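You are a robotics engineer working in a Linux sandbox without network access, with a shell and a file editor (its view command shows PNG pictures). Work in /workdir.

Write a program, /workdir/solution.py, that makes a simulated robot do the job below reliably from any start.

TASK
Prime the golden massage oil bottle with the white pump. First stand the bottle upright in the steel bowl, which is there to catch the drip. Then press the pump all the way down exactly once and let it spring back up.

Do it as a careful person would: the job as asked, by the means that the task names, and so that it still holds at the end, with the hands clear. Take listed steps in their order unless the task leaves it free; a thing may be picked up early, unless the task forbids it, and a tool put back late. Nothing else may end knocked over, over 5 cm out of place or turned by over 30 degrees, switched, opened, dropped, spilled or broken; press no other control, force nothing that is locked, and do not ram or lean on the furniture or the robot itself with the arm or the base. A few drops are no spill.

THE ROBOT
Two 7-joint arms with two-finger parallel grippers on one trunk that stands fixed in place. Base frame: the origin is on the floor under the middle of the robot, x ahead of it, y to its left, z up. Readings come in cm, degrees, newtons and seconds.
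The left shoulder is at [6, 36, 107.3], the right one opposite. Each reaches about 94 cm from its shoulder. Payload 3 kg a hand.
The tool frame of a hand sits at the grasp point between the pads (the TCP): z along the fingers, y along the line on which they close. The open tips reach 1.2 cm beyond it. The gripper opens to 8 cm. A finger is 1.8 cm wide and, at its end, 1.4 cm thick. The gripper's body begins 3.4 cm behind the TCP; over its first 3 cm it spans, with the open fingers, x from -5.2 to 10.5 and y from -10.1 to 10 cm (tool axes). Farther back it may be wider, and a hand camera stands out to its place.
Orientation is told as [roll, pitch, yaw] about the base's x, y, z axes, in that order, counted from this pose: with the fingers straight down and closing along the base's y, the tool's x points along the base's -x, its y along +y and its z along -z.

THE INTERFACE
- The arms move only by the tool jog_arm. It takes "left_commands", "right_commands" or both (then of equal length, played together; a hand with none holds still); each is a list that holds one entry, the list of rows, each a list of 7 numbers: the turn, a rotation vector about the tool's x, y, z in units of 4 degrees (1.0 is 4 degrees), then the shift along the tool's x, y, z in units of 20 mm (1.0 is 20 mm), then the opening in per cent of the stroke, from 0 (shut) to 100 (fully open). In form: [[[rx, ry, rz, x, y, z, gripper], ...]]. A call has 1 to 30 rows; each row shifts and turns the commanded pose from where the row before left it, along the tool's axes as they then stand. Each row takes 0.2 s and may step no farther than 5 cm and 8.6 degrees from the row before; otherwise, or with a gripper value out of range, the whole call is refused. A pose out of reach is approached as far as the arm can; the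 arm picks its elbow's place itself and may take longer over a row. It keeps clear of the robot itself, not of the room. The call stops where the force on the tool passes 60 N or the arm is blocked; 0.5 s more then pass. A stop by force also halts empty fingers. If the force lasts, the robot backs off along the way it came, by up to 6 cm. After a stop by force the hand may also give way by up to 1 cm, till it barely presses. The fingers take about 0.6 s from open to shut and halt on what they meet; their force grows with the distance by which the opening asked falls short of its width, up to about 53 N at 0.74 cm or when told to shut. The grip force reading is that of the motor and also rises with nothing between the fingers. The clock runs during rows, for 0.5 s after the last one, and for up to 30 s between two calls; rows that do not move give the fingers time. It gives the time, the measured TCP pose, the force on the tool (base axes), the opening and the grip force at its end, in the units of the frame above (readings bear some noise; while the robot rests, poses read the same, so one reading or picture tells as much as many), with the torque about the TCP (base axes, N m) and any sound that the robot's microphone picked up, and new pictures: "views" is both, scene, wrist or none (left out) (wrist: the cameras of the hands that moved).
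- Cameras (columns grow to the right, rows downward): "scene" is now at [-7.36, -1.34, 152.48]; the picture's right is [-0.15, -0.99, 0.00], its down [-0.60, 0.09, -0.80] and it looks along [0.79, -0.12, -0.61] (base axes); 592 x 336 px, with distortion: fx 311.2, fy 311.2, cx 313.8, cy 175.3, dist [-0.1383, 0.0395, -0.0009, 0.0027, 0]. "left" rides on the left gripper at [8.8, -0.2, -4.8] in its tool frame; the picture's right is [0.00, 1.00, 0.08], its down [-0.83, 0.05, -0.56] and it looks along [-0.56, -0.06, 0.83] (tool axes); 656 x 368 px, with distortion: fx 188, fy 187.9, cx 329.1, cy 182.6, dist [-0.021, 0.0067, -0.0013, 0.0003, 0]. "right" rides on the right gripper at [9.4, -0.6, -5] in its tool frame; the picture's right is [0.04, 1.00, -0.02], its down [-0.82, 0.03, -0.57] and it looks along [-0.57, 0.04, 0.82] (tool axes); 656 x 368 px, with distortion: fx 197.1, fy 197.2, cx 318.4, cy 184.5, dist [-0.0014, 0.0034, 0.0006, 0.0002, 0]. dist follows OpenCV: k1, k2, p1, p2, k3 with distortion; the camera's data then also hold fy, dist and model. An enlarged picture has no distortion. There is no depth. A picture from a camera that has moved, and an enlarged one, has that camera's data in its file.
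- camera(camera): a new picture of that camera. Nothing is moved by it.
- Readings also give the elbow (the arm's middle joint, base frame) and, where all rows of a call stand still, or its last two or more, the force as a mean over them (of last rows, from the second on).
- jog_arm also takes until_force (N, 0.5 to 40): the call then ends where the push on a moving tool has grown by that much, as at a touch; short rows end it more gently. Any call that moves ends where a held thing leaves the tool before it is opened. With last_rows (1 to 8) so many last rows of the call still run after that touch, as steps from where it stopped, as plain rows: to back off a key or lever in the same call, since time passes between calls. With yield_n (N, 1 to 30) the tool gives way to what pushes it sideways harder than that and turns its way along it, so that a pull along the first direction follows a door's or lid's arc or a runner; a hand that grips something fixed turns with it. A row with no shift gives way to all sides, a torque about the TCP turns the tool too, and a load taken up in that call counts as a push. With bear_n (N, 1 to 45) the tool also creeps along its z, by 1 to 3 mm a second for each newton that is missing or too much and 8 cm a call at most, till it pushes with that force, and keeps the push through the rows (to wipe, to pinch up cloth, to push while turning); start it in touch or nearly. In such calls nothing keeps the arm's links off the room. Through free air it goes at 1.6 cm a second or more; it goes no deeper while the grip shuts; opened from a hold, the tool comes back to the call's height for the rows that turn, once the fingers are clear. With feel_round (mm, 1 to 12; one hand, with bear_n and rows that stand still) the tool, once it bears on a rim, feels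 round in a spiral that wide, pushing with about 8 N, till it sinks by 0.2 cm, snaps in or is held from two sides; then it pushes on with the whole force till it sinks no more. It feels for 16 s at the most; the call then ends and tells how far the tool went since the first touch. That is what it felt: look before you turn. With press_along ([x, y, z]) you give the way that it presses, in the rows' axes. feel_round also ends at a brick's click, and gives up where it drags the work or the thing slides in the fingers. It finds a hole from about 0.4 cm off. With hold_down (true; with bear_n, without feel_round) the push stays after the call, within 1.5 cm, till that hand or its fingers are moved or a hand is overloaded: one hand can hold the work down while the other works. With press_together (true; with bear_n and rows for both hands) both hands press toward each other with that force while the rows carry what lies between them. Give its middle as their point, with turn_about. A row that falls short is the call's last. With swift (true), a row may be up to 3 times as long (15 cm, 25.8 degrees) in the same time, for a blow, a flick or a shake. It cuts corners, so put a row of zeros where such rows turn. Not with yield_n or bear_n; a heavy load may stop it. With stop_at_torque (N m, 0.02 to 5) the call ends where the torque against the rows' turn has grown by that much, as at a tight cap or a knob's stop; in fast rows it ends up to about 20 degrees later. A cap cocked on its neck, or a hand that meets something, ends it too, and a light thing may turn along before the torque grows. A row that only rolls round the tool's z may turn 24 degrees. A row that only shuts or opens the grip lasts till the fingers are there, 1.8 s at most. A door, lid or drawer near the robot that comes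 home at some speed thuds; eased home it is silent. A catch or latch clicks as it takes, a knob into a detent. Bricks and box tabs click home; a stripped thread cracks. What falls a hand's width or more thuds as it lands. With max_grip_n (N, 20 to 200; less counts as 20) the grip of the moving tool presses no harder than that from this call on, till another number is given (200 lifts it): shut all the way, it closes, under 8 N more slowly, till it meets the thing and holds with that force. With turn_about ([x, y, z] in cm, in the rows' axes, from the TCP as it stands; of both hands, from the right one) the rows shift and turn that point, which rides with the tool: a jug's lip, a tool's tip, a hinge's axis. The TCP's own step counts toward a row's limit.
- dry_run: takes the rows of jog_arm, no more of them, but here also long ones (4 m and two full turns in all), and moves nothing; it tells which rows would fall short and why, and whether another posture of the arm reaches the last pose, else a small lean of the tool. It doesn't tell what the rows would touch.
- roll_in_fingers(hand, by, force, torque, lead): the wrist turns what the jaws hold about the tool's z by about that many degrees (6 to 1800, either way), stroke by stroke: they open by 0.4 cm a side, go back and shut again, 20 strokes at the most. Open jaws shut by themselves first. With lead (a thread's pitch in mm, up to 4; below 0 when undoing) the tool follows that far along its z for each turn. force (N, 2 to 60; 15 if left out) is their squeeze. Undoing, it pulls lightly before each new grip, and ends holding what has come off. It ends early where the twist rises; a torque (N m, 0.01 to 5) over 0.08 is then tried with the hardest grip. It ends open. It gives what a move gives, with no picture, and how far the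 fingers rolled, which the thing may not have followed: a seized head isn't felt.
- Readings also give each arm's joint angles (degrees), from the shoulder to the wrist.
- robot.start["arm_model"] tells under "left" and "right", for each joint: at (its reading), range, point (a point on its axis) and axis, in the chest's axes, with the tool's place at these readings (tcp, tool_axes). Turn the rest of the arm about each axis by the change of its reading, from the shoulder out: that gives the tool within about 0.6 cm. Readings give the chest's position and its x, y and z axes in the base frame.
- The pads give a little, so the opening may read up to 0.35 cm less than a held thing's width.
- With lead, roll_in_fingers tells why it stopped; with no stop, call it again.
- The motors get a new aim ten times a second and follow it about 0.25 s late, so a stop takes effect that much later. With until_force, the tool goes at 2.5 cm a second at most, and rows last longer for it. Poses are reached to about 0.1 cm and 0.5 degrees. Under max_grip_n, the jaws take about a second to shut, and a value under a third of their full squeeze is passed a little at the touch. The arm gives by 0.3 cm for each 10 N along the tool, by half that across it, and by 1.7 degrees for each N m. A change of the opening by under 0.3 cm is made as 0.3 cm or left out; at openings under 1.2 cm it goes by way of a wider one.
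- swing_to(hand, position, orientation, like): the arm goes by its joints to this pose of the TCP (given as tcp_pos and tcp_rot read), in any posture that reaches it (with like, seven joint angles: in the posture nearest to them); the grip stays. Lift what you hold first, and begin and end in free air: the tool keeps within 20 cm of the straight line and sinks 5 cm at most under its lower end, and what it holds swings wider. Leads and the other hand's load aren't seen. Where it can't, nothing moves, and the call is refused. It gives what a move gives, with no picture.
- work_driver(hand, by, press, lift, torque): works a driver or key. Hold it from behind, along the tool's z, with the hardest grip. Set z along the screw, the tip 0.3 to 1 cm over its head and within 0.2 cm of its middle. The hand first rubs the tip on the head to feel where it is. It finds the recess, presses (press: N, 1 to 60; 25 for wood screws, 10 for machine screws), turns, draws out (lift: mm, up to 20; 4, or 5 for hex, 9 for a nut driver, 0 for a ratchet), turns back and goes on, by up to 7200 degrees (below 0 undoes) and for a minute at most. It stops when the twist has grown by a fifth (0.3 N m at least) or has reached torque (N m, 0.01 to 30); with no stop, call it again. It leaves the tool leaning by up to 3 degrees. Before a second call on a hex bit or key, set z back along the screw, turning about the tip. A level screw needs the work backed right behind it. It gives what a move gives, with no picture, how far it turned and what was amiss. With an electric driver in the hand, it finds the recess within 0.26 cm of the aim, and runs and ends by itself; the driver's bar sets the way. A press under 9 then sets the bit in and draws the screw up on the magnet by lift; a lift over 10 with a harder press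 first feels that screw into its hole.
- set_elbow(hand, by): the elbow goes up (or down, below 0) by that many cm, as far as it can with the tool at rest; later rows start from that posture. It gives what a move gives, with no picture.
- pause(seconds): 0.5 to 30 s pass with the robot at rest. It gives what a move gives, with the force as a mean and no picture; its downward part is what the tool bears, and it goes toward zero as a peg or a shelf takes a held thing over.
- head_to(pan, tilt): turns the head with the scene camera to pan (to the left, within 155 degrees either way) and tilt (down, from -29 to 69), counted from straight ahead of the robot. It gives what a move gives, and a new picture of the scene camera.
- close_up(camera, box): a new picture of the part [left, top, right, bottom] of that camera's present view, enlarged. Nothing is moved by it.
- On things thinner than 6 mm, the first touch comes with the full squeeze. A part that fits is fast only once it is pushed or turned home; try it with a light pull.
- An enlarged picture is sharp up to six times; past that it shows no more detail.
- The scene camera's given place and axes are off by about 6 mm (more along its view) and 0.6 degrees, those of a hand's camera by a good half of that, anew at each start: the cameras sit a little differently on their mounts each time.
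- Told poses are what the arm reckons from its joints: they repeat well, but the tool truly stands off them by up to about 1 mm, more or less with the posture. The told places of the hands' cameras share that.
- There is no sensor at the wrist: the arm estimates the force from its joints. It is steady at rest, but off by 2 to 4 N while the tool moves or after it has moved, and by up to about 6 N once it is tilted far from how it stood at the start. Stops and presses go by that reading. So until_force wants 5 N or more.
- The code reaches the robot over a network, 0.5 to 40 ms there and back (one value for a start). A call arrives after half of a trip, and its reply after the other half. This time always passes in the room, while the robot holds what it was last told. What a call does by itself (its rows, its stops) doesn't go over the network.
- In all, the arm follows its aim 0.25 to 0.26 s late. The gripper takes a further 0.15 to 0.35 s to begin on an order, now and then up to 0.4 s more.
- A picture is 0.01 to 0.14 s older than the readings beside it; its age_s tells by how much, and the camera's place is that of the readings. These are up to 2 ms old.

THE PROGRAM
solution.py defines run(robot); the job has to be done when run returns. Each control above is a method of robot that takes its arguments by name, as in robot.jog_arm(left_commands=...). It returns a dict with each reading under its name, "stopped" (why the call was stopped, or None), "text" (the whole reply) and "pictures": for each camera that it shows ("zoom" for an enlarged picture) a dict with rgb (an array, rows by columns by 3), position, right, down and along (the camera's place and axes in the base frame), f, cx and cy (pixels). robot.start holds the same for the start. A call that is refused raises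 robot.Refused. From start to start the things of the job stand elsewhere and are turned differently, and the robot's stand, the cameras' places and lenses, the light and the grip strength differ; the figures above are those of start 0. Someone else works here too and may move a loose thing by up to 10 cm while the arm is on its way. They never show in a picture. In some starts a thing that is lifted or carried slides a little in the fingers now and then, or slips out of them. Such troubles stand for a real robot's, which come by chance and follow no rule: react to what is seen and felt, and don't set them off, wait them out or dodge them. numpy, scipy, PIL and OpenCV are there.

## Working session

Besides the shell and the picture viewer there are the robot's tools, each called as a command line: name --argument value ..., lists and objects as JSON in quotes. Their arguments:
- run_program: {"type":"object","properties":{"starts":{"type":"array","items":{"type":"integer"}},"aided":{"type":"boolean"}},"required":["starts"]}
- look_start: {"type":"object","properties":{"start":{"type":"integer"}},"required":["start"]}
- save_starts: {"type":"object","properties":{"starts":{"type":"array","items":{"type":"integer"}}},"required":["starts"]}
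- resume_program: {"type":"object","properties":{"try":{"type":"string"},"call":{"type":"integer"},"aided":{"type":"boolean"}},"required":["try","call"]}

Start 0 reads:
time_s: 0.0
left_tcp_pos: [54.49, 16.81, 132.42]
left_tcp_rot: [0.0, 0.0, 0.0]
left_wrist_force: [0.0, 0.0, 0.0]
left_wrist_torque: [0.0, 0.0, 0.0]
left_width: 8.0
left_gripper_force: 0.2
left_joint angles: [12.6, -3.0, 8.6, 84.5, 0.5, 98.5, 21.2]
left_elbow: [12.09, 33.41, 139.32]
right_tcp_pos: [58.27, -26.28, 128.04]
right_tcp_rot: [-0.1, 0.0, 0.0]
right_wrist_force: [0.0, 0.0, 0.0]
right_wrist_torque: [0.0, 0.0, 0.0]
right_width: 8.0
right_gripper_force: 0.0
right_joint angles: [6.4, -3.7, 4.0, 92.0, 0.2, 91.7, 10.4]
right_elbow: [12.11, -34.72, 139.4]
chest position: [-0.0, -0.01, 107.3]
chest axes: [[1.0, 0.0, 0.0], [0.0, 1.0, 0.0], [0.0, 0.0, 1.0]]
head pan, tilt: [-8.5, 37.3]
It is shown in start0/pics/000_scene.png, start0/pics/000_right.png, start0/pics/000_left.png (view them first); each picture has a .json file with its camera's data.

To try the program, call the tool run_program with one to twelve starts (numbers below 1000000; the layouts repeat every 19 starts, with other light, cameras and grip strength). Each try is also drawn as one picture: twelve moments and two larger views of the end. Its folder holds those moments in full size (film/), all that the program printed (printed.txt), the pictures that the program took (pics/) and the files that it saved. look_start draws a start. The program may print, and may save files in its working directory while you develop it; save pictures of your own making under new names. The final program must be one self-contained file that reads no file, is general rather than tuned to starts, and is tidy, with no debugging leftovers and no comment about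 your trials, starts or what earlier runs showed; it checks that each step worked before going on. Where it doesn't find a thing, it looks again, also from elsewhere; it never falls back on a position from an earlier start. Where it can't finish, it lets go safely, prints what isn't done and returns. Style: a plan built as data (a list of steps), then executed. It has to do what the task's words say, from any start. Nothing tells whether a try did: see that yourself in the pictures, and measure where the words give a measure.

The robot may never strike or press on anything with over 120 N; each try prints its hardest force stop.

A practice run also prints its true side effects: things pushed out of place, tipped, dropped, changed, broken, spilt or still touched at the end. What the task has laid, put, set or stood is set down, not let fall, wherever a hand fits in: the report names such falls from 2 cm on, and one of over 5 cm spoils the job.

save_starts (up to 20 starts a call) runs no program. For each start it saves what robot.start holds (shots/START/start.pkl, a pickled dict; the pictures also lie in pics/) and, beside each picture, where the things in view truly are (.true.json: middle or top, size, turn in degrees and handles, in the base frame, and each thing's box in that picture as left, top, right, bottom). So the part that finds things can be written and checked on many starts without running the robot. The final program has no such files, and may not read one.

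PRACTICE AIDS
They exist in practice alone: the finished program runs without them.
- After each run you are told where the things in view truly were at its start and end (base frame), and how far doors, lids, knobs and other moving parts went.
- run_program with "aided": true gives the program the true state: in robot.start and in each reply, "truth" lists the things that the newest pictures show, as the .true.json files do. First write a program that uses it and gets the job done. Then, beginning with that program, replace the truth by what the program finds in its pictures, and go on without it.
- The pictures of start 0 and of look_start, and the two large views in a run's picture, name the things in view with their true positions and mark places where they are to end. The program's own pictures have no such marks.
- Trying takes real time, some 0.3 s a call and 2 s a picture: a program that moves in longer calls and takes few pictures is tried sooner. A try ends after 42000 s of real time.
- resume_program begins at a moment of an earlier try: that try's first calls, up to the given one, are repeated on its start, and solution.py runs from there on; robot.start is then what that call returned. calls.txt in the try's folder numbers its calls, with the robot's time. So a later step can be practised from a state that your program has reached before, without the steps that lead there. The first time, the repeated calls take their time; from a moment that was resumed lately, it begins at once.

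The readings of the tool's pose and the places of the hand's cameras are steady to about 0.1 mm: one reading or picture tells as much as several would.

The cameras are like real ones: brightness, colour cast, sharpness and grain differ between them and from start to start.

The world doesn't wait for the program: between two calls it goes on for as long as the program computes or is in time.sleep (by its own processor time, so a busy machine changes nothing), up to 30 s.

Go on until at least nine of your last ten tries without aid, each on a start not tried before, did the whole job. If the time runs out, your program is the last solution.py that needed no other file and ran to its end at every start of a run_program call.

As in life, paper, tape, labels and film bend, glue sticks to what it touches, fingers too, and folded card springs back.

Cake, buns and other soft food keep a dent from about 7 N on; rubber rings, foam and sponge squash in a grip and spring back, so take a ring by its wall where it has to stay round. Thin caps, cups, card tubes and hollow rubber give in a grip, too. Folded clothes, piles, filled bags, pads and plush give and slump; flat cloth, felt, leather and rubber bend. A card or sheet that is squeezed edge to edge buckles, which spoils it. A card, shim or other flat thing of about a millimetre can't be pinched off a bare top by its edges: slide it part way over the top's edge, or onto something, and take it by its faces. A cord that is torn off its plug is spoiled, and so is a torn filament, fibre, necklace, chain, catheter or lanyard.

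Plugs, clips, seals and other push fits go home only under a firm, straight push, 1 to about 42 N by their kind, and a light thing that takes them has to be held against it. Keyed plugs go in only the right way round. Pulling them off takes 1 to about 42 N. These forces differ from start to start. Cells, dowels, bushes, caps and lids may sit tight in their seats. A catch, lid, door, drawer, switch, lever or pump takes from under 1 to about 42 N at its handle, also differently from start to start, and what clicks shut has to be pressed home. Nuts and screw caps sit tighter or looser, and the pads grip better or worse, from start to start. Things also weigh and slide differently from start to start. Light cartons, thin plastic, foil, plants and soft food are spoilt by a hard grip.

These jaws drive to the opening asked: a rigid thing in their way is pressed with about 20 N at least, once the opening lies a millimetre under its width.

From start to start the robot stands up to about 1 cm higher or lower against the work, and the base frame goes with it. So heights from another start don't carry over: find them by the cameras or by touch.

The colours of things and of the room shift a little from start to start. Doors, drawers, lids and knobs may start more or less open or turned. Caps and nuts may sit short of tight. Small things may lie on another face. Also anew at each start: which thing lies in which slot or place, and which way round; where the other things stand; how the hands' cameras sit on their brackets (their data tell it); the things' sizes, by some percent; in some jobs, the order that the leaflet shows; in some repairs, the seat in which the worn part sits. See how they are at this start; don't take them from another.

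```bash
cd /workdir; ls -laR . | head -50; cat start0/pics/*.json; nproc; free -g
```

```text
.:
total 16
drwxr-xr-x  4 agent agent 4096 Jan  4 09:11 .
drwxr-xr-x 22 root  root  4096 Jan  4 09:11 ..
drwxr-xr-x  2 agent agent 4096 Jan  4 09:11 pics
drwxr-xr-x  3 agent agent 4096 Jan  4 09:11 start0

./pics:
total 8
drwxr-xr-x 2 agent agent 4096 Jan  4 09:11 .
drwxr-xr-x 4 agent agent 4096 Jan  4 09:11 ..

./start0:
total 12
drwxr-xr-x 3 agent agent 4096 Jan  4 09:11 .
drwxr-xr-x 4 agent agent 4096 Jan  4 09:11 ..
drwxr-xr-x 2 agent agent 4096 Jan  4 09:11 pics

./start0/pics:
total 992
drwxr-xr-x 2 agent agent   4096 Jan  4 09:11 .
drwxr-xr-x 3 agent agent   4096 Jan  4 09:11 ..
-rw-r--r-- 1 agent agent    274 Jan  1  1970 000_left.json
-rw-r--r-- 1 agent agent 367297 Jan  1  1970 000_left.png
-rw-r--r-- 1 agent agent    272 Jan  1  1970 000_right.json
-rw-r--r-- 1 agent agent 345464 Jan  1  1970 000_right.png
-rw-r--r-- 1 agent agent    275 Jan  1  1970 000_scene.json
-rw-r--r-- 1 agent agent 275929 Jan  1  1970 000_scene.png
{"position": [45.54, 16.69, 137.23], "right": [-0.0016, 0.997, -0.0781], "down": [0.8303, 0.0449, 0.5557], "along": [0.5575, -0.0639, -0.8277], "f": 188.0, "cx": 329.1, "cy": 182.6, "fy": 187.9, "dist": [-0.021, 0.0067, -0.0013, 0.0003, 0], "model": "radial", "age_s": 0.05}{"position": [48.78, -26.85, 132.96], "right": [-0.0423, 0.999, 0.0152], "down": [0.8226, 0.0262, 0.568], "along": [0.5671, 0.0365, -0.8228], "f": 197.1, "cx": 318.4, "cy": 184.5, "fy": 197.2, "dist": [-0.0014, 0.0034, 0.0006, 0.0002, 0], "model": "radial", "age_s": 0.05}{"position": [-7.36, -1.34, 152.48], "right": [-0.1472, -0.9891, 0.0], "down": [-0.5994, 0.0892, -0.7955], "along": [0.7868, -0.1171, -0.606], "f": 311.2, "cx": 313.8, "cy": 175.3, "fy": 311.2, "dist": [-0.1383,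 0.0395, -0.0009, 0.0027, 0], "model": "radial", "age_s": 0.048}2
               total        used        free      shared  buff/cache   available
Mem:               3           0           3           0           0           3
Swap:              0           0           0
```

View /workdir/start0/pics/000_scene.png

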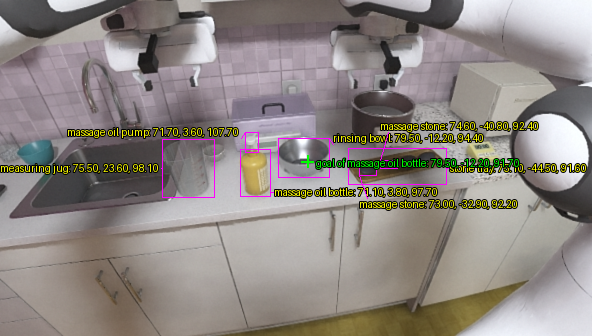

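View /workdir/start0/pics/000_right.png

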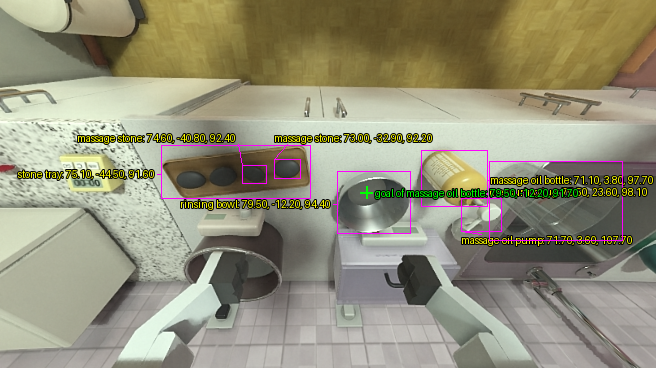

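View /workdir/start0/pics/000_left.png

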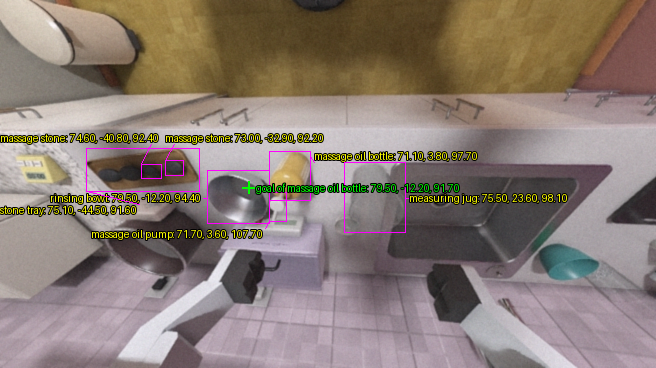

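save_starts --starts '[0,1,2,3,4,5,6,7,8,9,10,11,12,13,14,15,16,17,18,19]'

```text
shots/0: start.pkl, pics/000_scene.true.json, pics/000_right.true.json, pics/000_left.true.json
shots/1: start.pkl, pics/000_scene.true.json, pics/000_right.true.json, pics/000_left.true.json
shots/2: start.pkl, pics/000_scene.true.json, pics/000_right.true.json, pics/000_left.true.json
shots/3: start.pkl, pics/000_scene.true.json, pics/000_right.true.json, pics/000_left.true.json
shots/4: start.pkl, pics/000_scene.true.json, pics/000_right.true.json, pics/000_left.true.json
shots/5: start.pkl, pics/000_scene.true.json, pics/000_right.true.json, pics/000_left.true.json
shots/6: start.pkl, pics/000_scene.true.json, pics/000_right.true.json, pics/000_left.true.json
shots/7: start.pkl, pics/000_scene.true.json, pics/000_right.true.json, pics/000_left.true.json
shots/8: start.pkl, pics/000_scene.true.json, pics/000_right.true.json, pics/000_left.true.json
shots/9: start.pkl, pics/000_scene.true.json, pics/000_right.true.json, pics/000_left.true.json
shots/10: start.pkl, pics/000_scene.true.json, pics/000_right.true.json, pics/000_left.true.json
shots/11: start.pkl, pics/000_scene.true.json, pics/000_right.true.json, pics/000_left.true.json
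shots/12: start.pkl, pics/000_scene.true.json, pics/000_right.true.json, pics/000_left.true.json
shots/13: start.pkl, pics/000_scene.true.json, pics/000_right.true.json, pics/000_left.true.json
shots/14: start.pkl, pics/000_scene.true.json, pics/000_right.true.json, pics/000_left.true.json
shots/15: start.pkl, pics/000_scene.true.json, pics/000_right.true.json, pics/000_left.true.json
shots/16: start.pkl, pics/000_scene.true.json, pics/000_right.true.json, pics/000_left.true.json
shots/17: start.pkl, pics/000_scene.true.json, pics/000_right.true.json, pics/000_left.true.json
shots/18: start.pkl, pics/000_scene.true.json, pics/000_right.true.json, pics/000_left.true.json
shots/19: start.pkl, pics/000_scene.true.json, pics/000_right.true.json, pics/000_left.true.json
```

```bash
cd /workdir; ls -R shots | head -40; cat shots/0/pics/*scene*.true.json
```

```text
shots:
0
1
10
11
12
13
14
15
16
17
18
19
2
3
4
5
6
7
8
9

shots/0:
pics
start.pkl

shots/0/pics:
000_left.json
000_left.png
000_left.true.json
000_right.json
000_right.png
000_right.true.json
000_scene.json
000_scene.png
000_scene.true.json

shots/1:
pics
start.pkl
{"time_s": 0.0, "things": [{"name": "massage oil bottle", "centre": [71.1, 3.8, 97.7], "size": [8.0, 7.8, 13.7], "yaw": 70.0, "tilt": 0, "foot_top_z": [90.9, 104.6], "box": [240, 149, 270, 196]}, {"name": "rinsing bowl", "centre": [79.5, -12.2, 94.4], "size": [17.0, 16.2, 7.1], "yaw": 69.0, "tilt": 0, "foot_top_z": [90.9, 97.9], "box": [278, 138, 329, 177]}, {"name": "massage oil pump", "centre": [71.7, 3.6, 107.7], "handles": [[71.1, 3.8, 108.8]], "moves": "slides", "axis": [0.0, 0.0, -1.0], "now": -0.0, "shut_open": [0.0, 1.3], "box": [245, 132, 258, 152]}, {"name": "massage stone", "centre": [73.0, -32.9, 92.2], "size": [6.6, 4.9, 2.3], "yaw": 105.0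, "tilt": 14, "foot_top_z": [90.2, 94.2], "box": [359, 165, 376, 175]}, {"name": "measuring jug", "centre": [75.5, 23.6, 98.1], "size": [17.3, 12.0, 14.5], "yaw": -38.0, "tilt": 0, "foot_top_z": [90.9, 105.4], "handles": [[81.9, 18.7, 98.9]], "box": [162, 139, 214, 197]}, {"name": "massage stone", "centre": [74.6, -40.8, 92.4], "size": [5.9, 5.3, 2.3], "yaw": 105.0, "tilt": 13, "foot_top_z": [90.4, 94.4], "box": [380, 160, 397, 168]}, {"name": "stone tray", "centre": [75.1, -44.5, 91.6], "size": [34.0, 11.0, 1.4], "yaw": 99.0, "tilt": 0, "foot_top_z": [90.9, 92.3], "box": [348, 148, 446, 184]}]}
```

```bash
cd /workdir; cat > /tmp/a.py <<'E'
import pickle,json,numpy as np
from PIL import Image
d=pickle.load(open('shots/0/start.pkl','rb'))
for k,v in d.items():
    if k=='pictures':
        for c,p in v.items(): print(c,{a:(b if a!='rgb' else b.shape) for a,b in p.items()})
    else: print(repr(k),v)
for s in range(20):
    th={}
    for c in('scene','left','right'):
        for t in json.load(open(f'shots/{s}/pics/000_{c}.true.json'))['things']:
            th[(t['name'],tuple(t['centre']))]=t
    d=pickle.load(open(f'shots/{s}/start.pkl','rb'))
    print('---',s,d['left_tcp_pos'],d['right_tcp_pos'],d['head pan, tilt'],d['chest position'])
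    for k,t in sorted(th.items()):
        print('  ',{a:b for a,b in t.items() if a not in('box','moves','axis')})
ims=[Image.open(f'shots/{s}/pics/000_scene.png') for s in range(20)]
for j in range(0,20,6):
    W=Image.new('RGB',(592*2,336*3))
    for i,im in enumerate(ims[j:j+6]): W.paste(im,((i%2)*592,(i//2)*336))
    W.resize((592*3,int(336*4.5)),Image.LANCZOS).save(f'/tmp/m{j}.png')
E
python3 /tmp/a.py > /tmp/a.txt; head -c 22000 /tmp/a.txt
```

```text
'stopped' None
'text' time_s: 0.0
left_tcp_pos: [54.49, 16.81, 132.42]
left_tcp_rot: [0.0, 0.0, 0.0]
left_wrist_force: [0.0, 0.0, 0.0]
left_wrist_torque: [0.0, 0.0, 0.0]
left_width: 8.0
left_gripper_force: 0.2
left_joint angles: [12.6, -3.0, 8.6, 84.5, 0.5, 98.5, 21.2]
left_elbow: [12.09, 33.41, 139.32]
right_tcp_pos: [58.27, -26.28, 128.04]
right_tcp_rot: [-0.1, 0.0, 0.0]
right_wrist_force: [0.0, 0.0, 0.0]
right_wrist_torque: [0.0, 0.0, 0.0]
right_width: 8.0
right_gripper_force: 0.0
right_joint angles: [6.4, -3.7, 4.0, 92.0, 0.2, 91.7, 10.4]
right_elbow: [12.11, -34.72, 139.4]
chest position: [-0.0, -0.01, 107.3]
chest axes: [[1.0, 0.0, 0.0], [0.0, 1.0, 0.0], [0.0, 0.0, 1.0]]
head pan, tilt: [-8.5, 37.3]
'time_s' 0.0
'left_tcp_pos' [54.49, 16.81, 132.42]
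'left_tcp_rot' [0.0, 0.0, 0.0]
'left_wrist_force' [0.0, 0.0, 0.0]
'left_wrist_torque' [0.0, 0.0, 0.0]
'left_width' 8.0
'left_gripper_force' 0.2
'left_joint angles' [12.6, -3.0, 8.6, 84.5, 0.5, 98.5, 21.2]
'left_elbow' [12.09, 33.41, 139.32]
'right_tcp_pos' [58.27, -26.28, 128.04]
'right_tcp_rot' [-0.1, 0.0, 0.0]
'right_wrist_force' [0.0, 0.0, 0.0]
'right_wrist_torque' [0.0, 0.0, 0.0]
'right_width' 8.0
'right_gripper_force' 0.0
'right_joint angles' [6.4, -3.7, 4.0, 92.0, 0.2, 91.7, 10.4]
'right_elbow' [12.11, -34.72, 139.4]
'chest position' [-0.0, -0.01, 107.3]
'chest axes' [[1.0, 0.0, 0.0], [0.0, 1.0, 0.0], [0.0, 0.0, 1.0]]
'head pan, tilt' [-8.5, 37.3]
scene {'position': array([ -7.36,  -1.34, 152.48]), 'right': array([-0.1472, -0.9891,  0.    ]), 'down': array([-0.5994,  0.0892, -0.7955]), 'along': array([ 0.7868, -0.1171, -0.606 ]), 'f': 311.2, 'cx': 313.8, 'cy': 175.3, 'fy': 311.2, 'dist': array([-0.1383,  0.0395, -0.0009,  0.0027,  0.    ]), 'model': 'radial', 'age_s': 0.048, 'rgb': (336, 592, 3)}
right {'position': array([ 48.78, -26.85, 132.96]), 'right': array([-0.0423,  0.999 ,  0.0152]), 'down': array([0.8226, 0.0262, 0.568 ]), 'along': array([ 0.5671,  0.0365, -0.8228]), 'f': 197.1, 'cx': 318.4, 'cy': 184.5, 'fy': 197.2, 'dist': array([-0.0014,  0.0034,  0.0006,  0.0002,  0.    ]), 'model': 'radial', 'age_s': 0.05, 'rgb': (368, 656, 3)}
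left {'position': array([ 45.54,  16.69, 137.23]), 'right': array([-0.0016,  0.997 , -0.0781]), 'down': array([0.8303, 0.0449, 0.5557]), 'along': array([ 0.5575, -0.0639, -0.8277]), 'f': 188.0, 'cx': 329.1, 'cy': 182.6, 'fy': 187.9, 'dist': array([-0.021 ,  0.0067, -0.0013,  0.0003,  0.    ]), 'model': 'radial', 'age_s': 0.05, 'rgb': (368, 656, 3)}
'arm_model' {'left': {'at': [12.62, -2.99, 8.59, 84.45, 0.47, 98.53, 21.24], 'range': [[-164.0, 164.0], [-99.0, 99.0], [-164.0, 164.0], [6.0, 174.0], [-164.0, 164.0], [-33.0, 179.0], [-209.0, 119.0]], 'point': [[6.0, 36.0, 0.0], [6.0, 36.0, 0.0], [4.39, 36.36, 31.56], [12.07, 33.38, 31.98], [46.3, 19.99, 45.82], [46.3, 19.99, 45.82], [54.5, 16.8, 35.12]], 'axis': [[0.0, 0.0, -1.0], [0.2184, 0.9759, 0.0], [0.051, -0.0114, -0.9986], [0.3615, 0.9323, 0.0078], [-0.9217, 0.3586, -0.148], [0.3627, 0.9319, -0.0003], [0.0005, 0.0001, 1.0]], 'slides': [False, False, False, False, False, False, False], 'tcp': [54.49, 16.8, 25.12], 'tool_axes': [[-1.0, 0.0005, 0.0005], [0.0005, 1.0, -0.0001], [-0.0005, -0.0001, -1.0]]}, 'right': {'at': [6.36, -3.66, 4.02, 91.98, 0.17, 91.67, 10.39], 'range': [[-164.0, 164.0], [-99.0, 99.0], [-164.0, 164.0], [6.0, 174.0], [-164.0, 164.0], [-33.0, 179.0], [-209.0, 119.0]], 'point': [[6.0, -36.0, 0.0], [6.0, -36.0, 0.0], [3.99, -36.22, 31.54], [12.09, -34.74, 32.06], [49.6, -27.83, 41.43], [49.6, -27.83, 41.43], [58.26, -26.26, 30.73]], 'axis': [[0.0, 0.0, 1.0], [-0.1108, 0.9938, 0.0], [-0.0635, -0.0071, 0.998], [-0.18, 0.9837, -0.0045], [0.9832, 0.18, 0.0293], [-0.1801, 0.9837, -0.0015], [0.0004, -0.0015, -1.0]], 'slides': [False, False, False, False, False, False, False], 'tcp': [58.27, -26.28, 20.73], 'tool_axes': [[-1.0, 0.0003, -0.0004], [0.0003, 1.0, -0.0015], [0.0004, -0.0015, -1.0]]}}
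--- 0 [54.49, 16.81, 132.42] [58.27, -26.28, 128.04] [-8.5, 37.3] [-0.0, -0.01, 107.3]
   {'name': 'massage oil bottle', 'centre': [71.1, 3.8, 97.7], 'size': [8.0, 7.8, 13.7], 'yaw': 70.0, 'tilt': 0, 'foot_top_z': [90.9, 104.6]}
   {'name': 'massage oil pump', 'centre': [71.7, 3.6, 107.7], 'handles': [[71.1, 3.8, 108.8]], 'now': -0.0, 'shut_open': [0.0, 1.3]}
   {'name': 'massage stone', 'centre': [73.0, -32.9, 92.2], 'size': [6.6, 4.9, 2.3], 'yaw': 105.0, 'tilt': 14, 'foot_top_z': [90.2, 94.2]}
   {'name': 'massage stone', 'centre': [74.6, -40.8, 92.4], 'size': [5.9, 5.3, 2.3], 'yaw': 105.0, 'tilt': 13, 'foot_top_z': [90.4, 94.4]}
   {'name': 'measuring jug', 'centre': [75.5, 23.6, 98.1], 'size': [17.3, 12.0, 14.5], 'yaw': -38.0, 'tilt': 0, 'foot_top_z': [90.9, 105.4], 'handles': [[81.9, 18.7, 98.9]]}
   {'name': 'rinsing bowl', 'centre': [79.5, -12.2, 94.4], 'size': [17.0, 16.2, 7.1], 'yaw': 69.0, 'tilt': 0, 'foot_top_z': [90.9, 97.9]}
   {'name': 'stone tray', 'centre': [75.1, -44.5, 91.6], 'size': [34.0, 11.0, 1.4], 'yaw': 99.0, 'tilt': 0, 'foot_top_z': [90.9, 92.3]}
--- 1 [45.66, 16.48, 134.44] [42.0, -24.3, 133.72] [-12.3, 31.5] [0.01, -0.01, 107.3]
   {'name': 'massage oil bottle', 'centre': [76.4, 2.1, 97.4], 'size': [8.0, 7.8, 13.7], 'yaw': -76.0, 'tilt': 0, 'foot_top_z': [90.5, 104.2]}
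   {'name': 'massage oil pump', 'centre': [75.7, 1.9, 107.4], 'handles': [[76.4, 2.1, 108.4]], 'now': -0.0, 'shut_open': [0.0, 1.3]}
   {'name': 'measuring jug', 'centre': [62.4, 19.4, 97.8], 'size': [17.3, 12.0, 14.5], 'yaw': -38.0, 'tilt': 0, 'foot_top_z': [90.5, 105.0], 'handles': [[68.7, 14.4, 98.5]]}
   {'name': 'rinsing bowl', 'centre': [62.8, -11.8, 94.0], 'size': [17.0, 16.2, 7.1], 'yaw': -75.0, 'tilt': 0, 'foot_top_z': [90.5, 97.6]}
--- 2 [43.65, 21.2, 133.58] [44.75, -18.58, 137.77] [-12.7, 36.0] [-0.0, 0.0, 107.31]
   {'name': 'massage oil bottle', 'centre': [61.2, 10.6, 98.6], 'size': [8.0, 7.8, 13.7], 'yaw': -17.0, 'tilt': 0, 'foot_top_z': [91.8, 105.5]}
   {'name': 'massage oil pump', 'centre': [61.0, 9.9, 108.7], 'handles': [[61.2, 10.5, 109.7]], 'now': -0.0, 'shut_open': [0.0, 1.3]}
   {'name': 'measuring jug', 'centre': [67.8, 29.9, 99.0], 'size': [17.3, 12.0, 14.5], 'yaw': -64.0, 'tilt': 0, 'foot_top_z': [91.8, 106.3], 'handles': [[71.3, 22.6, 99.8]]}
   {'name': 'rinsing bowl', 'centre': [70.1, -5.5, 95.3], 'size': [17.0, 16.2, 7.1], 'yaw': 22.0, 'tilt': 0, 'foot_top_z': [91.8, 98.9]}
--- 3 [59.24, 17.27, 129.49] [52.26, -23.95, 131.1] [-22.1, 25.2] [0.01, -0.01, 107.31]
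   {'name': 'massage oil bottle', 'centre': [81.5, 3.1, 97.0], 'size': [8.0, 7.8, 13.7], 'yaw': 56.0, 'tilt': 0, 'foot_top_z': [90.1, 103.8]}
   {'name': 'massage oil pump', 'centre': [82.1, 2.7, 107.0], 'handles': [[81.5, 3.1, 108.0]], 'now': -0.0, 'shut_open': [0.0, 1.3]}
   {'name': 'measuring jug', 'centre': [74.6, 17.3, 97.4], 'size': [17.3, 12.0, 14.5], 'yaw': -31.0, 'tilt': 0, 'foot_top_z': [90.1, 104.6], 'handles': [[81.5, 13.2, 98.1]]}
   {'name': 'rinsing bowl', 'centre': [79.3, -11.9, 93.7], 'size': [17.0, 16.2, 7.1], 'yaw': 108.0, 'tilt': 0, 'foot_top_z': [90.1, 97.2]}
--- 4 [63.03, 28.61, 127.02] [48.86, -19.42, 126.47] [-12.7, 36.7] [0.0, -0.01, 107.29]
   {'name': 'massage oil bottle', 'centre': [78.1, 6.6, 96.9], 'size': [8.0, 7.8, 13.7], 'yaw': 32.0, 'tilt': 0, 'foot_top_z': [90.0, 103.7]}
   {'name': 'massage oil pump', 'centre': [78.5, 6.0, 106.9], 'handles': [[78.1, 6.6, 107.9]], 'now': -0.0, 'shut_open': [0.0, 1.3]}
   {'name': 'massage stone', 'centre': [70.1, -28.5, 91.3], 'size': [6.8, 5.1, 2.1], 'yaw': 112.0, 'tilt': 12, 'foot_top_z': [89.4, 93.2]}
   {'name': 'measuring jug', 'centre': [71.4, 25.3, 97.3], 'size': [17.3, 12.0, 14.5], 'yaw': -69.0, 'tilt': 0, 'foot_top_z': [90.0, 104.5], 'handles': [[74.3, 17.8, 98.0]]}
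   {'name': 'oil bowl', 'centre': [86.9, 24.8, 91.8], 'size': [8.0, 7.6, 3.6], 'yaw': 51.0, 'tilt': 0, 'foot_top_z': [90.0, 93.6]}
   {'name': 'rinsing bowl', 'centre': [76.8, -9.7, 93.6], 'size': [17.0, 16.2, 7.1], 'yaw': 114.0, 'tilt': 0, 'foot_top_z': [90.0, 97.1]}
--- 5 [54.44, 29.33, 128.45] [45.11, -17.96, 132.64] [2.0, 30.7] [0.01, -0.02, 107.3]
   {'name': 'massage oil bottle', 'centre': [78.2, 5.5, 97.9], 'size': [8.0, 7.8, 13.7], 'yaw': 177.0, 'tilt': 0, 'foot_top_z': [91.1, 104.8]}
   {'name': 'massage oil pump', 'centre': [78.2, 6.1, 108.0], 'handles': [[78.2, 5.5, 109.0]], 'now': -0.0, 'shut_open': [0.0, 1.3]}
   {'name': 'measuring jug', 'centre': [70.3, 23.4, 98.3], 'size': [17.3, 12.0, 14.5], 'yaw': -32.0, 'tilt': 0, 'foot_top_z': [91.1, 105.6], 'handles': [[77.2, 19.2, 99.1]]}
   {'name': 'rinsing bowl', 'centre': [68.1, -10.2, 94.6], 'size': [17.0, 16.2, 7.1], 'yaw': 164.0, 'tilt': 0, 'foot_top_z': [91.1, 98.2]}
--- 6 [46.03, 24.68, 126.25] [52.8, -10.62, 127.74] [-3.9, 29.9] [-0.0, -0.01, 107.28]
   {'name': 'massage oil bottle', 'centre': [80.8, 14.3, 97.0], 'size': [8.0, 7.8, 13.7], 'yaw': -104.0, 'tilt': 0, 'foot_top_z': [90.2, 103.9]}
   {'name': 'massage oil pump', 'centre': [80.1, 14.5, 107.1], 'handles': [[80.8, 14.3, 108.1]], 'now': -0.0, 'shut_open': [0.0, 1.3]}
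   {'name': 'massage stone', 'centre': [75.2, -22.1, 91.4], 'size': [7.3, 5.4, 2.1], 'yaw': 102.0, 'tilt': 11, 'foot_top_z': [89.6, 93.3]}
   {'name': 'measuring jug', 'centre': [69.9, 27.5, 97.4], 'size': [17.3, 12.0, 14.5], 'yaw': -71.0, 'tilt': 0, 'foot_top_z': [90.2, 104.7], 'handles': [[72.6, 19.9, 98.2]]}
   {'name': 'rinsing bowl', 'centre': [73.3, -3.6, 93.7], 'size': [17.0, 16.2, 7.1], 'yaw': -7.0, 'tilt': 0, 'foot_top_z': [90.2, 97.3]}
--- 7 [50.2, 34.59, 134.22] [45.92, -15.61, 137.55] [-12.2, 24.6] [-0.01, 0.0, 107.3]
   {'name': 'massage oil bottle', 'centre': [76.0, 13.0, 98.1], 'size': [8.0, 7.8, 13.7], 'yaw': -158.0, 'tilt': 0, 'foot_top_z': [91.3, 105.0]}
   {'name': 'massage oil pump', 'centre': [75.8, 13.6, 108.2], 'handles': [[76.0, 13.0, 109.2]], 'now': -0.0, 'shut_open': [0.0, 1.3]}
   {'name': 'measuring jug', 'centre': [68.5, 24.9, 98.5], 'size': [17.3, 12.0, 14.5], 'yaw': -110.0, 'tilt': 0, 'foot_top_z': [91.3, 105.8], 'handles': [[65.7, 17.4, 99.3]]}
   {'name': 'rinsing bowl', 'centre': [73.2, -2.4, 94.8], 'size': [17.0, 16.2, 7.1], 'yaw': 109.0, 'tilt': 0, 'foot_top_z': [91.3, 98.4]}
--- 8 [45.44, 16.89, 137.61] [43.28, -28.45, 130.59] [-0.1, 38.9] [0.0, 0.01, 107.29]
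   {'name': 'massage oil bottle', 'centre': [76.2, -1.3, 97.6], 'size': [8.0, 7.8, 13.7], 'yaw': 160.0, 'tilt': 0, 'foot_top_z': [90.8, 104.5]}
   {'name': 'massage oil pump', 'centre': [76.4, -0.7, 107.6], 'handles': [[76.2, -1.3, 108.7]], 'now': -0.0, 'shut_open': [0.0, 1.3]}
   {'name': 'rinsing bowl', 'centre': [68.5, -16.3, 94.3], 'size': [17.0, 16.2, 7.1], 'yaw': -115.0, 'tilt': 0, 'foot_top_z': [90.8, 97.8]}
--- 9 [56.2, 37.22, 127.68] [55.43, -16.56, 127.79] [9.2, 30.4] [0.0, -0.03, 107.3]
   {'name': 'massage oil bottle', 'centre': [66.0, 11.6, 97.9], 'size': [8.0, 7.8, 13.7], 'yaw': -15.0, 'tilt': 0, 'foot_top_z': [91.1, 104.8]}
   {'name': 'massage oil pump', 'centre': [65.8, 11.0, 107.9], 'handles': [[66.0, 11.6, 109.0]], 'now': -0.0, 'shut_open': [0.0, 1.3]}
   {'name': 'massage stone', 'centre': [74.2, -20.8, 92.3], 'size': [6.5, 4.8, 2.2], 'yaw': 99.0, 'tilt': 13, 'foot_top_z': [90.4, 94.3]}
   {'name': 'massage stone', 'centre': [74.9, -28.8, 92.5], 'size': [6.0, 5.4, 2.1], 'yaw': 102.0, 'tilt': 9, 'foot_top_z': [90.8, 94.1]}
   {'name': 'measuring jug', 'centre': [77.2, 30.4, 98.3], 'size': [17.3, 12.0, 14.5], 'yaw': -19.0, 'tilt': 0, 'foot_top_z': [91.1, 105.6], 'handles': [[84.8, 27.8, 99.0]]}
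   {'name': 'rinsing bowl', 'centre': [80.5, 0.0, 94.6], 'size': [17.0, 16.2, 7.1], 'yaw': 107.0, 'tilt': 0, 'foot_top_z': [91.1, 98.1]}
   {'name': 'stone tray', 'centre': [75.2, -32.7, 91.8], 'size': [34.0, 11.0, 1.4], 'yaw': 94.0, 'tilt': 0, 'foot_top_z': [91.1, 92.5]}
--- 10 [48.62, 16.66, 131.66] [49.98, -19.22, 135.77] [17.7, 35.9] [-0.01, -0.0, 107.29]
   {'name': 'massage oil bottle', 'centre': [75.1, 7.9, 98.1], 'size': [8.0, 7.8, 13.7], 'yaw': 159.0, 'tilt': 0, 'foot_top_z': [91.2, 104.9]}
   {'name': 'massage oil pump', 'centre': [75.4, 8.5, 108.1], 'handles': [[75.1, 7.9, 109.1]], 'now': -0.0, 'shut_open': [0.0, 1.3]}
   {'name': 'measuring jug', 'centre': [70.3, 25.4, 98.5], 'size': [17.3, 12.0, 14.5], 'yaw': -86.0, 'tilt': 0, 'foot_top_z': [91.2, 105.7], 'handles': [[70.8, 17.4, 99.2]]}
   {'name': 'rinsing bowl', 'centre': [67.6, -9.4, 94.7], 'size': [17.0, 16.2, 7.1], 'yaw': 90.0, 'tilt': 0, 'foot_top_z': [91.2, 98.3]}
--- 11 [46.89, 12.4, 133.26] [52.41, -31.78, 132.22] [13.3, 48.4] [-0.0, -0.01, 107.28]
   {'name': 'massage oil bottle', 'centre': [68.1, 0.7, 97.8], 'size': [8.0, 7.8, 13.7], 'yaw': -1.0, 'tilt': 0, 'foot_top_z': [91.0, 104.7]}
   {'name': 'massage oil pump', 'centre': [68.1, 0.1, 107.9], 'handles': [[68.1, 0.7, 108.9]], 'now': -0.0, 'shut_open': [0.0, 1.3]}
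   {'name': 'massage stone', 'centre': [72.2, -35.3, 92.3], 'size': [7.3, 5.4, 2.3], 'yaw': 92.0, 'tilt': 13, 'foot_top_z': [90.3, 94.4]}
   {'name': 'measuring jug', 'centre': [73.1, 16.8, 98.2], 'size': [17.3, 12.0, 14.5], 'yaw': -127.0, 'tilt': 0, 'foot_top_z': [91.0, 105.5], 'handles': [[68.2, 10.4, 99.0]]}
   {'name': 'rinsing bowl', 'centre': [70.5, -14.8, 94.5], 'size': [17.0, 16.2, 7.1], 'yaw': -3.0, 'tilt': 0, 'foot_top_z': [91.0, 98.1]}
--- 12 [45.37, 17.18, 132.85] [52.64, -22.61, 131.01] [9.9, 24.0] [0.0, -0.02, 107.31]
   {'name': 'massage oil bottle', 'centre': [70.6, 5.1, 98.8], 'size': [8.0, 7.8, 13.7], 'yaw': 98.0, 'tilt': 0, 'foot_top_z': [92.0, 105.7]}
   {'name': 'massage oil pump', 'centre': [71.2, 5.2, 108.9], 'handles': [[70.6, 5.1, 109.9]], 'now': -0.0, 'shut_open': [0.0, 1.3]}
   {'name': 'massage stone', 'centre': [68.9, -39.2, 93.5], 'size': [5.5, 4.9, 2.2], 'yaw': 90.0, 'tilt': 13, 'foot_top_z': [91.6, 95.3]}
   {'name': 'massage stone', 'centre': [69.4, -31.1, 93.3], 'size': [7.3, 5.4, 2.4], 'yaw': 89.0, 'tilt': 13, 'foot_top_z': [91.2, 95.5]}
   {'name': 'rinsing bowl', 'centre': [75.4, -9.4, 95.5], 'size': [17.0, 16.2, 7.1], 'yaw': -89.0, 'tilt': 0, 'foot_top_z': [92.0, 99.1]}
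--- 13 [54.69, 17.3, 133.19] [42.17, -24.0, 135.98] [0.1, 30.5] [-0.01, 0.0, 107.31]
   {'name': 'massage oil bottle', 'centre': [80.7, -5.1, 98.4], 'size': [8.0, 7.8, 13.7], 'yaw': 86.0, 'tilt': 0, 'foot_top_z': [91.6, 105.3]}
   {'name': 'massage oil pump', 'centre': [81.4, -5.2, 108.5], 'handles': [[80.7, -5.1, 109.5]], 'now': -0.0, 'shut_open': [0.0, 1.3]}
   {'name': 'measuring jug', 'centre': [80.9, 8.6, 98.8], 'size': [17.3, 12.0, 14.5], 'yaw': -45.0, 'tilt': 0, 'foot_top_z': [91.6, 106.1], 'handles': [[86.6, 2.9, 99.6]]}
   {'name': 'rinsing bowl', 'centre': [69.4, -20.8, 95.1], 'size': [17.0, 16.2, 7.1], 'yaw': -9.0, 'tilt': 0, 'foot_top_z': [91.6, 98.7]}
--- 14 [52.13, 25.08, 135.28] [51.06, -14.61, 133.64] [-9.1, 44.2] [0.02, 0.01, 107.29]
   {'name': 'massage oil bottle', 'centre': [76.6, 9.4, 97.8], 'size': [8.0, 7.8, 13.7], 'yaw': -163.0, 'tilt': 0, 'foot_top_z': [90.9, 104.6]}
   {'name': 'massage oil pump', 'centre': [76.5, 10.1, 107.8], 'handles': [[76.6, 9.4, 108.8]], 'now': -0.0, 'shut_open': [0.0, 1.3]}
   {'name': 'measuring jug', 'centre': [74.1, 23.2, 98.2], 'size': [17.3, 12.0, 14.5], 'yaw': -35.0, 'tilt': 0, 'foot_top_z': [90.9, 105.4], 'handles': [[80.6, 18.6, 98.9]]}
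   {'name': 'rinsing bowl', 'centre': [79.9, -6.2, 94.5], 'size': [17.0, 16.2, 7.1], 'yaw': 72.0, 'tilt': 0, 'foot_top_z': [90.9, 98.0]}
--- 15 [45.05, 18.17, 132.82] [42.83, -22.74, 138.01] [-6.3, 34.4] [-0.0, 0.01, 107.29]
   {'name': 'massage oil bottle', 'centre': [67.5, -1.3, 98.6], 'size': [8.0, 7.8, 13.7], 'yaw': -4.0, 'tilt': 0, 'foot_top_z': [91.7, 105.4]}
   {'name': 'massage oil pump', 'centre': [67.5, -1.9, 108.6], 'handles': [[67.5, -1.3, 109.6]], 'now': -0.0, 'shut_open': [0.0, 1.3]}
   {'name': 'rinsing bowl', 'centre': [76.8, -15.2, 95.2], 'size': [17.0, 16.2, 7.1], 'yaw': 66.0, 'tilt': 0, 'foot_top_z': [91.7, 98.8]}
--- 16 [53.07, 25.82, 132.7] [53.98, -21.18, 136.08] [-4.1, 38.9] [-0.0, -0.01, 107.3]
   {'name': 'massage oil bottle', 'centre': [65.4, 13.1, 98.7], 'size': [8.0, 7.8, 13.7], 'yaw': -163.0, 'tilt': 0, 'foot_top_z': [91.9, 105.6]}
   {'name': 'massage oil pump', 'centre': [65.2, 13.7, 108.7], 'handles': [[65.4, 13.1, 109.8]], 'now': -0.0, 'shut_open': [0.0, 1.3]}
   {'name': 'measuring jug', 'centre': [68.9, 28.6, 99.1], 'size': [17.3, 12.0, 14.5], 'yaw': -83.0, 'tilt': 0, 'foot_top_z': [91.9, 106.4], 'handles': [[69.9, 20.7, 99.9]]}
   {'name': 'rinsing bowl', 'centre': [65.9, -3.5, 95.4], 'size': [17.0, 16.2, 7.1], 'yaw': 165.0, 'tilt': 0, 'foot_top_z': [91.9, 98.9]}
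--- 17 [50.03, 19.43, 136.27] [46.42, -25.06, 136.71] [-19.7, 30.9] [-0.01, -0.02, 107.31]
   {'name': 'massage oil bottle', 'centre': [62.0, 4.7, 97.0], 'size': [8.0, 7.8, 13.7], 'yaw': 179.0, 'tilt': 0, 'foot_top_z': [90.1, 103.8]}
   {'name': 'massage oil pump', 'centre': [62.0, 5.3, 107.0], 'handles': [[62.0, 4.7, 108.0]], 'now': -0.0, 'shut_open': [0.0, 1.3]}
   {'name': 'rinsing bowl', 'centre': [70.9, -11.2, 93.7], 'size': [17.0, 16.2, 7.1], 'yaw': -180.0, 'tilt': 0, 'foot_top_z': [90.1, 97.2]}
--- 18 [47.57, 9.67, 135.59] [48.57, -27.16, 133.62] [-14.1, 31.9] [0.01, -0.02, 107.3]
   {'name': 'massage oil bottle', 'centre': [71.3, -5.3, 97.2], 'size': [8.0, 7.8, 13.7], 'yaw': -171.0, 'tilt': 0, 'foot_top_z': [90.4, 104.1]}
   {'name': 'massage oil pump', 'centre': [71.2, -4.6, 107.2], 'handles': [[71.3, -5.3, 108.3]], 'now': -0.0, 'shut_open': [0.0, 1.3]}
   {'name': 'measuring jug', 'centre': [66.2, 12.9, 97.6], 'size': [17.3, 12.0, 14.5], 'yaw': -74.0, 'tilt': 0, 'foot_top_z': [90.4, 104.9], 'handles': [[68.4, 5.1, 98.4]]}
   {'name': 'rinsing bowl', 'centre': [63.9, -21.5, 93.9], 'size': [17.0, 16.2, 7.1], 'yaw': -28.0, 'tilt': 0, 'foot_top_z': [90.4, 97.5]}
--- 19 [45.45, 17.03, 135.32] [46.47, -21.84, 133.61] [9.7, 34.1] [0.01, -0.02, 107.28]
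   {'name': 'massage oil bottle', 'centre': [71.1, 3.8, 97.7], 'size': [8.0, 7.8, 13.7], 'yaw': 70.0, 'tilt': 0, 'foot_top_z': [90.9, 104.6]}
   {'name': 'massage oil pump', 'centre': [71.7, 3.6, 107.7], 'handles': [[71.1, 3.8, 108.8]], 'now': -0.0, 'shut_open': [0.0, 1.3]}
   {'name': 'rinsing bowl', 'centre': [79.5, -12.2, 94.4], 'size': [17.0, 16.2, 7.1], 'yaw': 69.0, 'tilt': 0, 'foot_top_z': [90.9, 97.9]}
```

View /tmp/m0.png

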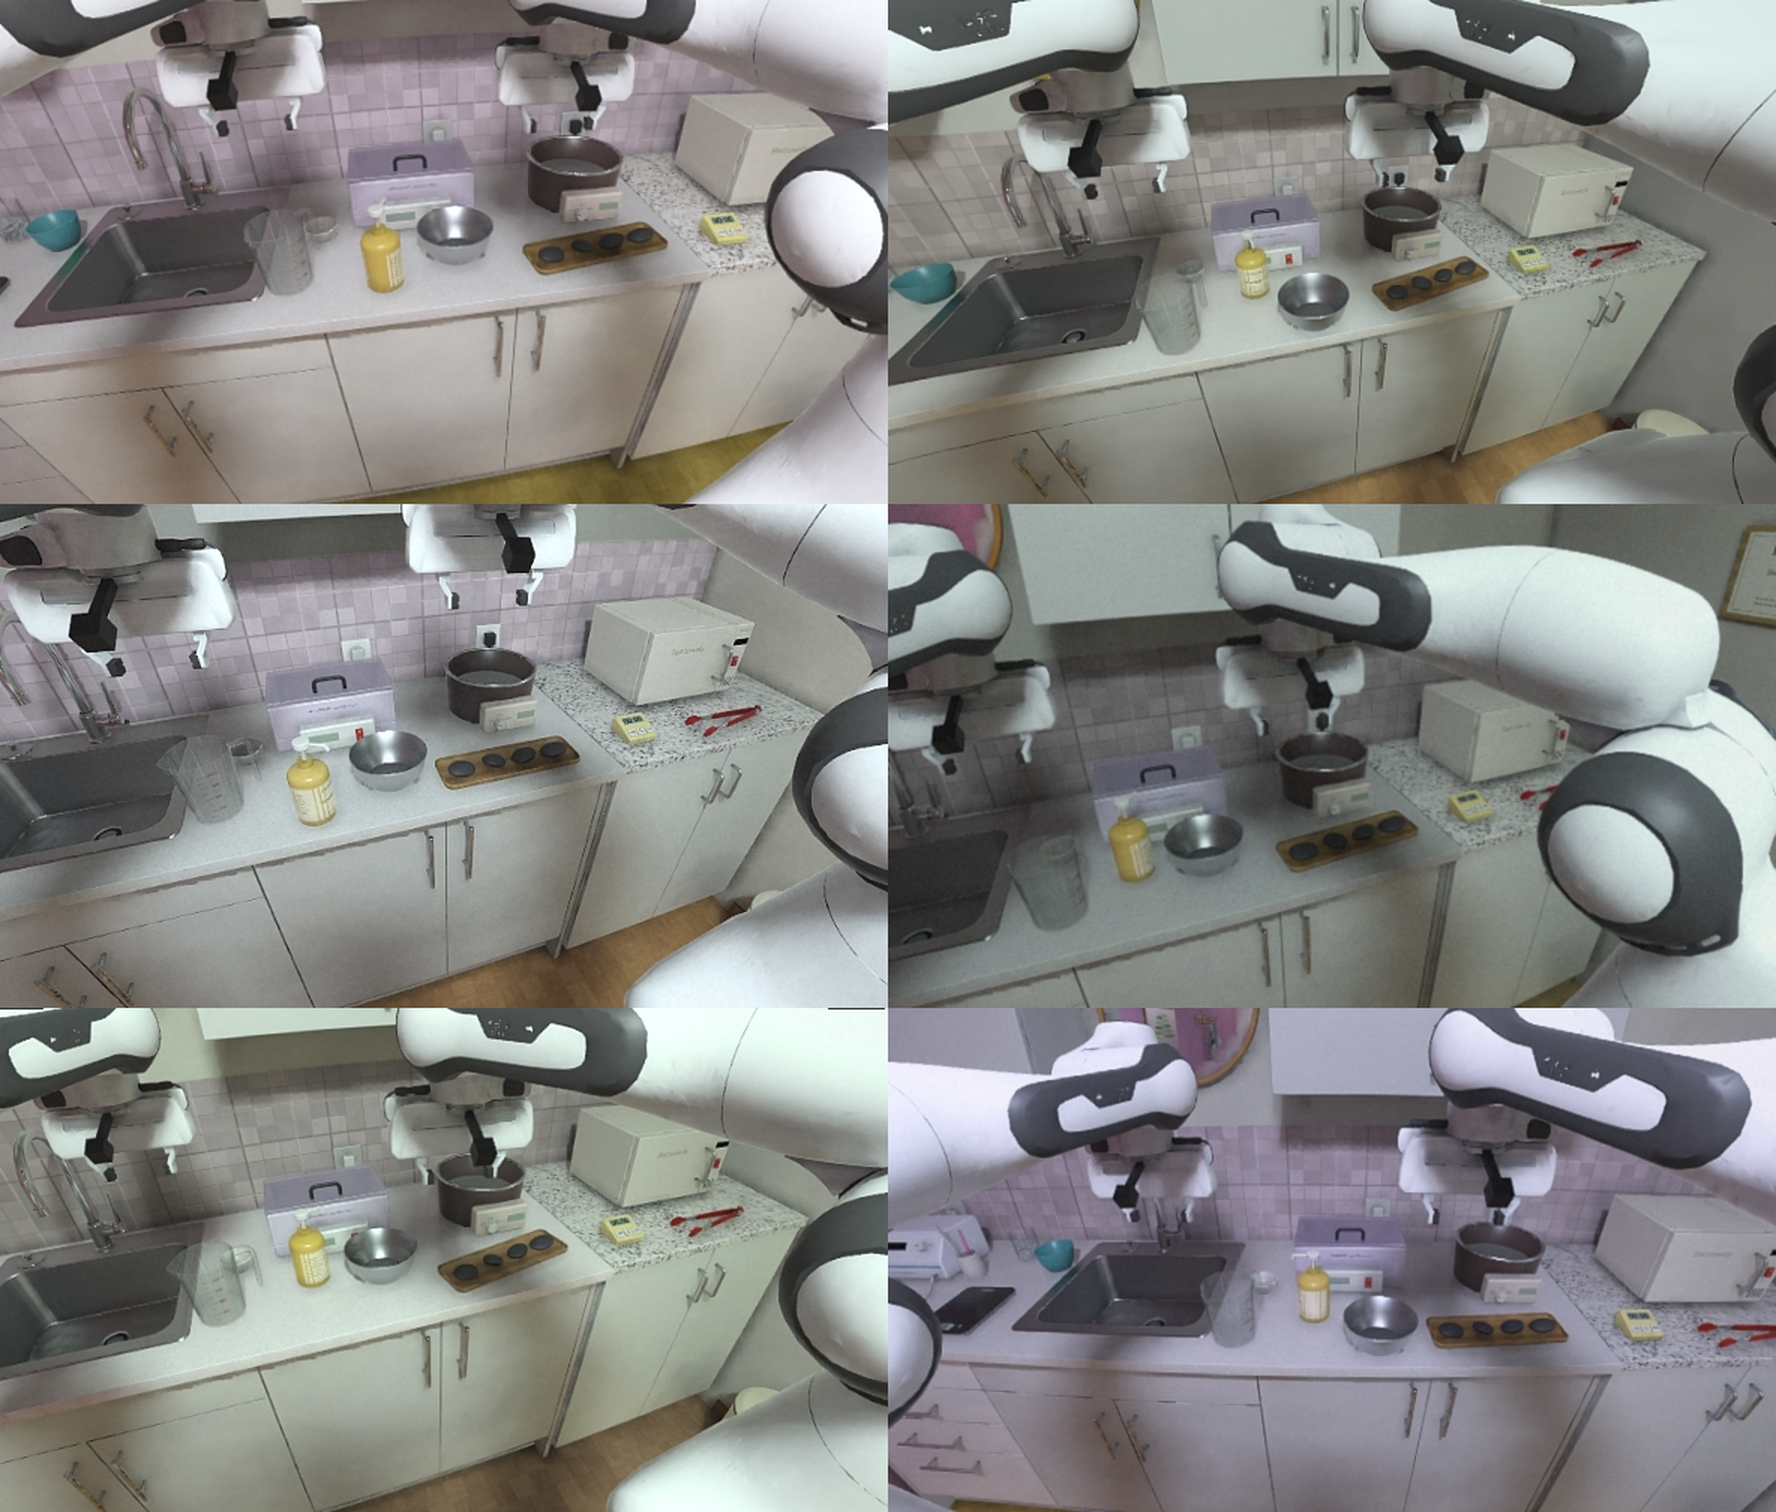

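```bash
cd /workdir; cat > solution.py <<'E'
import numpy as np, pickle
from scipy.spatial.transform import Rotation as Rot
R0=np.diag([-1.,1,-1])
def pose(r,h): return np.array(r[h+'_tcp_pos']), Rot.from_euler('xyz',r[h+'_tcp_rot'],degrees=True).as_matrix()@R0
def ori(r,p,y): return Rot.from_euler('xyz',[r,p,y],degrees=True).as_matrix()@R0
def rows(p0,A,p1,B,g,step=3.,turn=7.):
    rv=Rot.from_matrix(A.T@B).as_rotvec()
    n=int(max(1,np.ceil(np.linalg.norm(p1-p0)/step),np.ceil(np.degrees(np.linalg.norm(rv))/turn)))
    out=[]
    for i in range(n):
        Ri=A@Rot.from_rotvec(rv*i/n).as_matrix()
        out.append([*(np.degrees(rv)/n/4),*(Ri.T@(p1-p0)/n/2),g])
    return [[list(map(float,r)) for r in out]]
def run(robot):
    r=robot.start
    T={t['name']:t for t in r['truth']}
    print(r['truth'])
    log=[]
    z=robot.close_up(camera='scene',box=[205,125,315,200]); log.append(z); print(z['text']); print({k:(v if k!='rgb' else v.shape) for k,v in z['pictures']['zoom'].items()})
    z=robot.close_up(camera='scene',box=[255,125,355,185]); log.append(z)
    b=np.array(T['massage oil pump']['handles'][0])
    for off,o in [((-22,6,8),(0,-50,-15)),((-12,3,2),(0,-50,-15)),((-3,0,8),(0,-20,0)),((0,0,6),(0,0,0))]:
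        p,A=pose(r,'left')
        r=robot.jog_arm(left_commands=rows(p,A,b+off,ori(*o),100),views='wrist'); log.append(r)
        print(b+off,o); print(r['text'])
        if off[0]==-12:
            z=robot.close_up(camera='left',box=[230,120,430,300]); log.append(z)
    pickle.dump(log,open('log.pkl','wb'))
E
```

```text
(no output)
```

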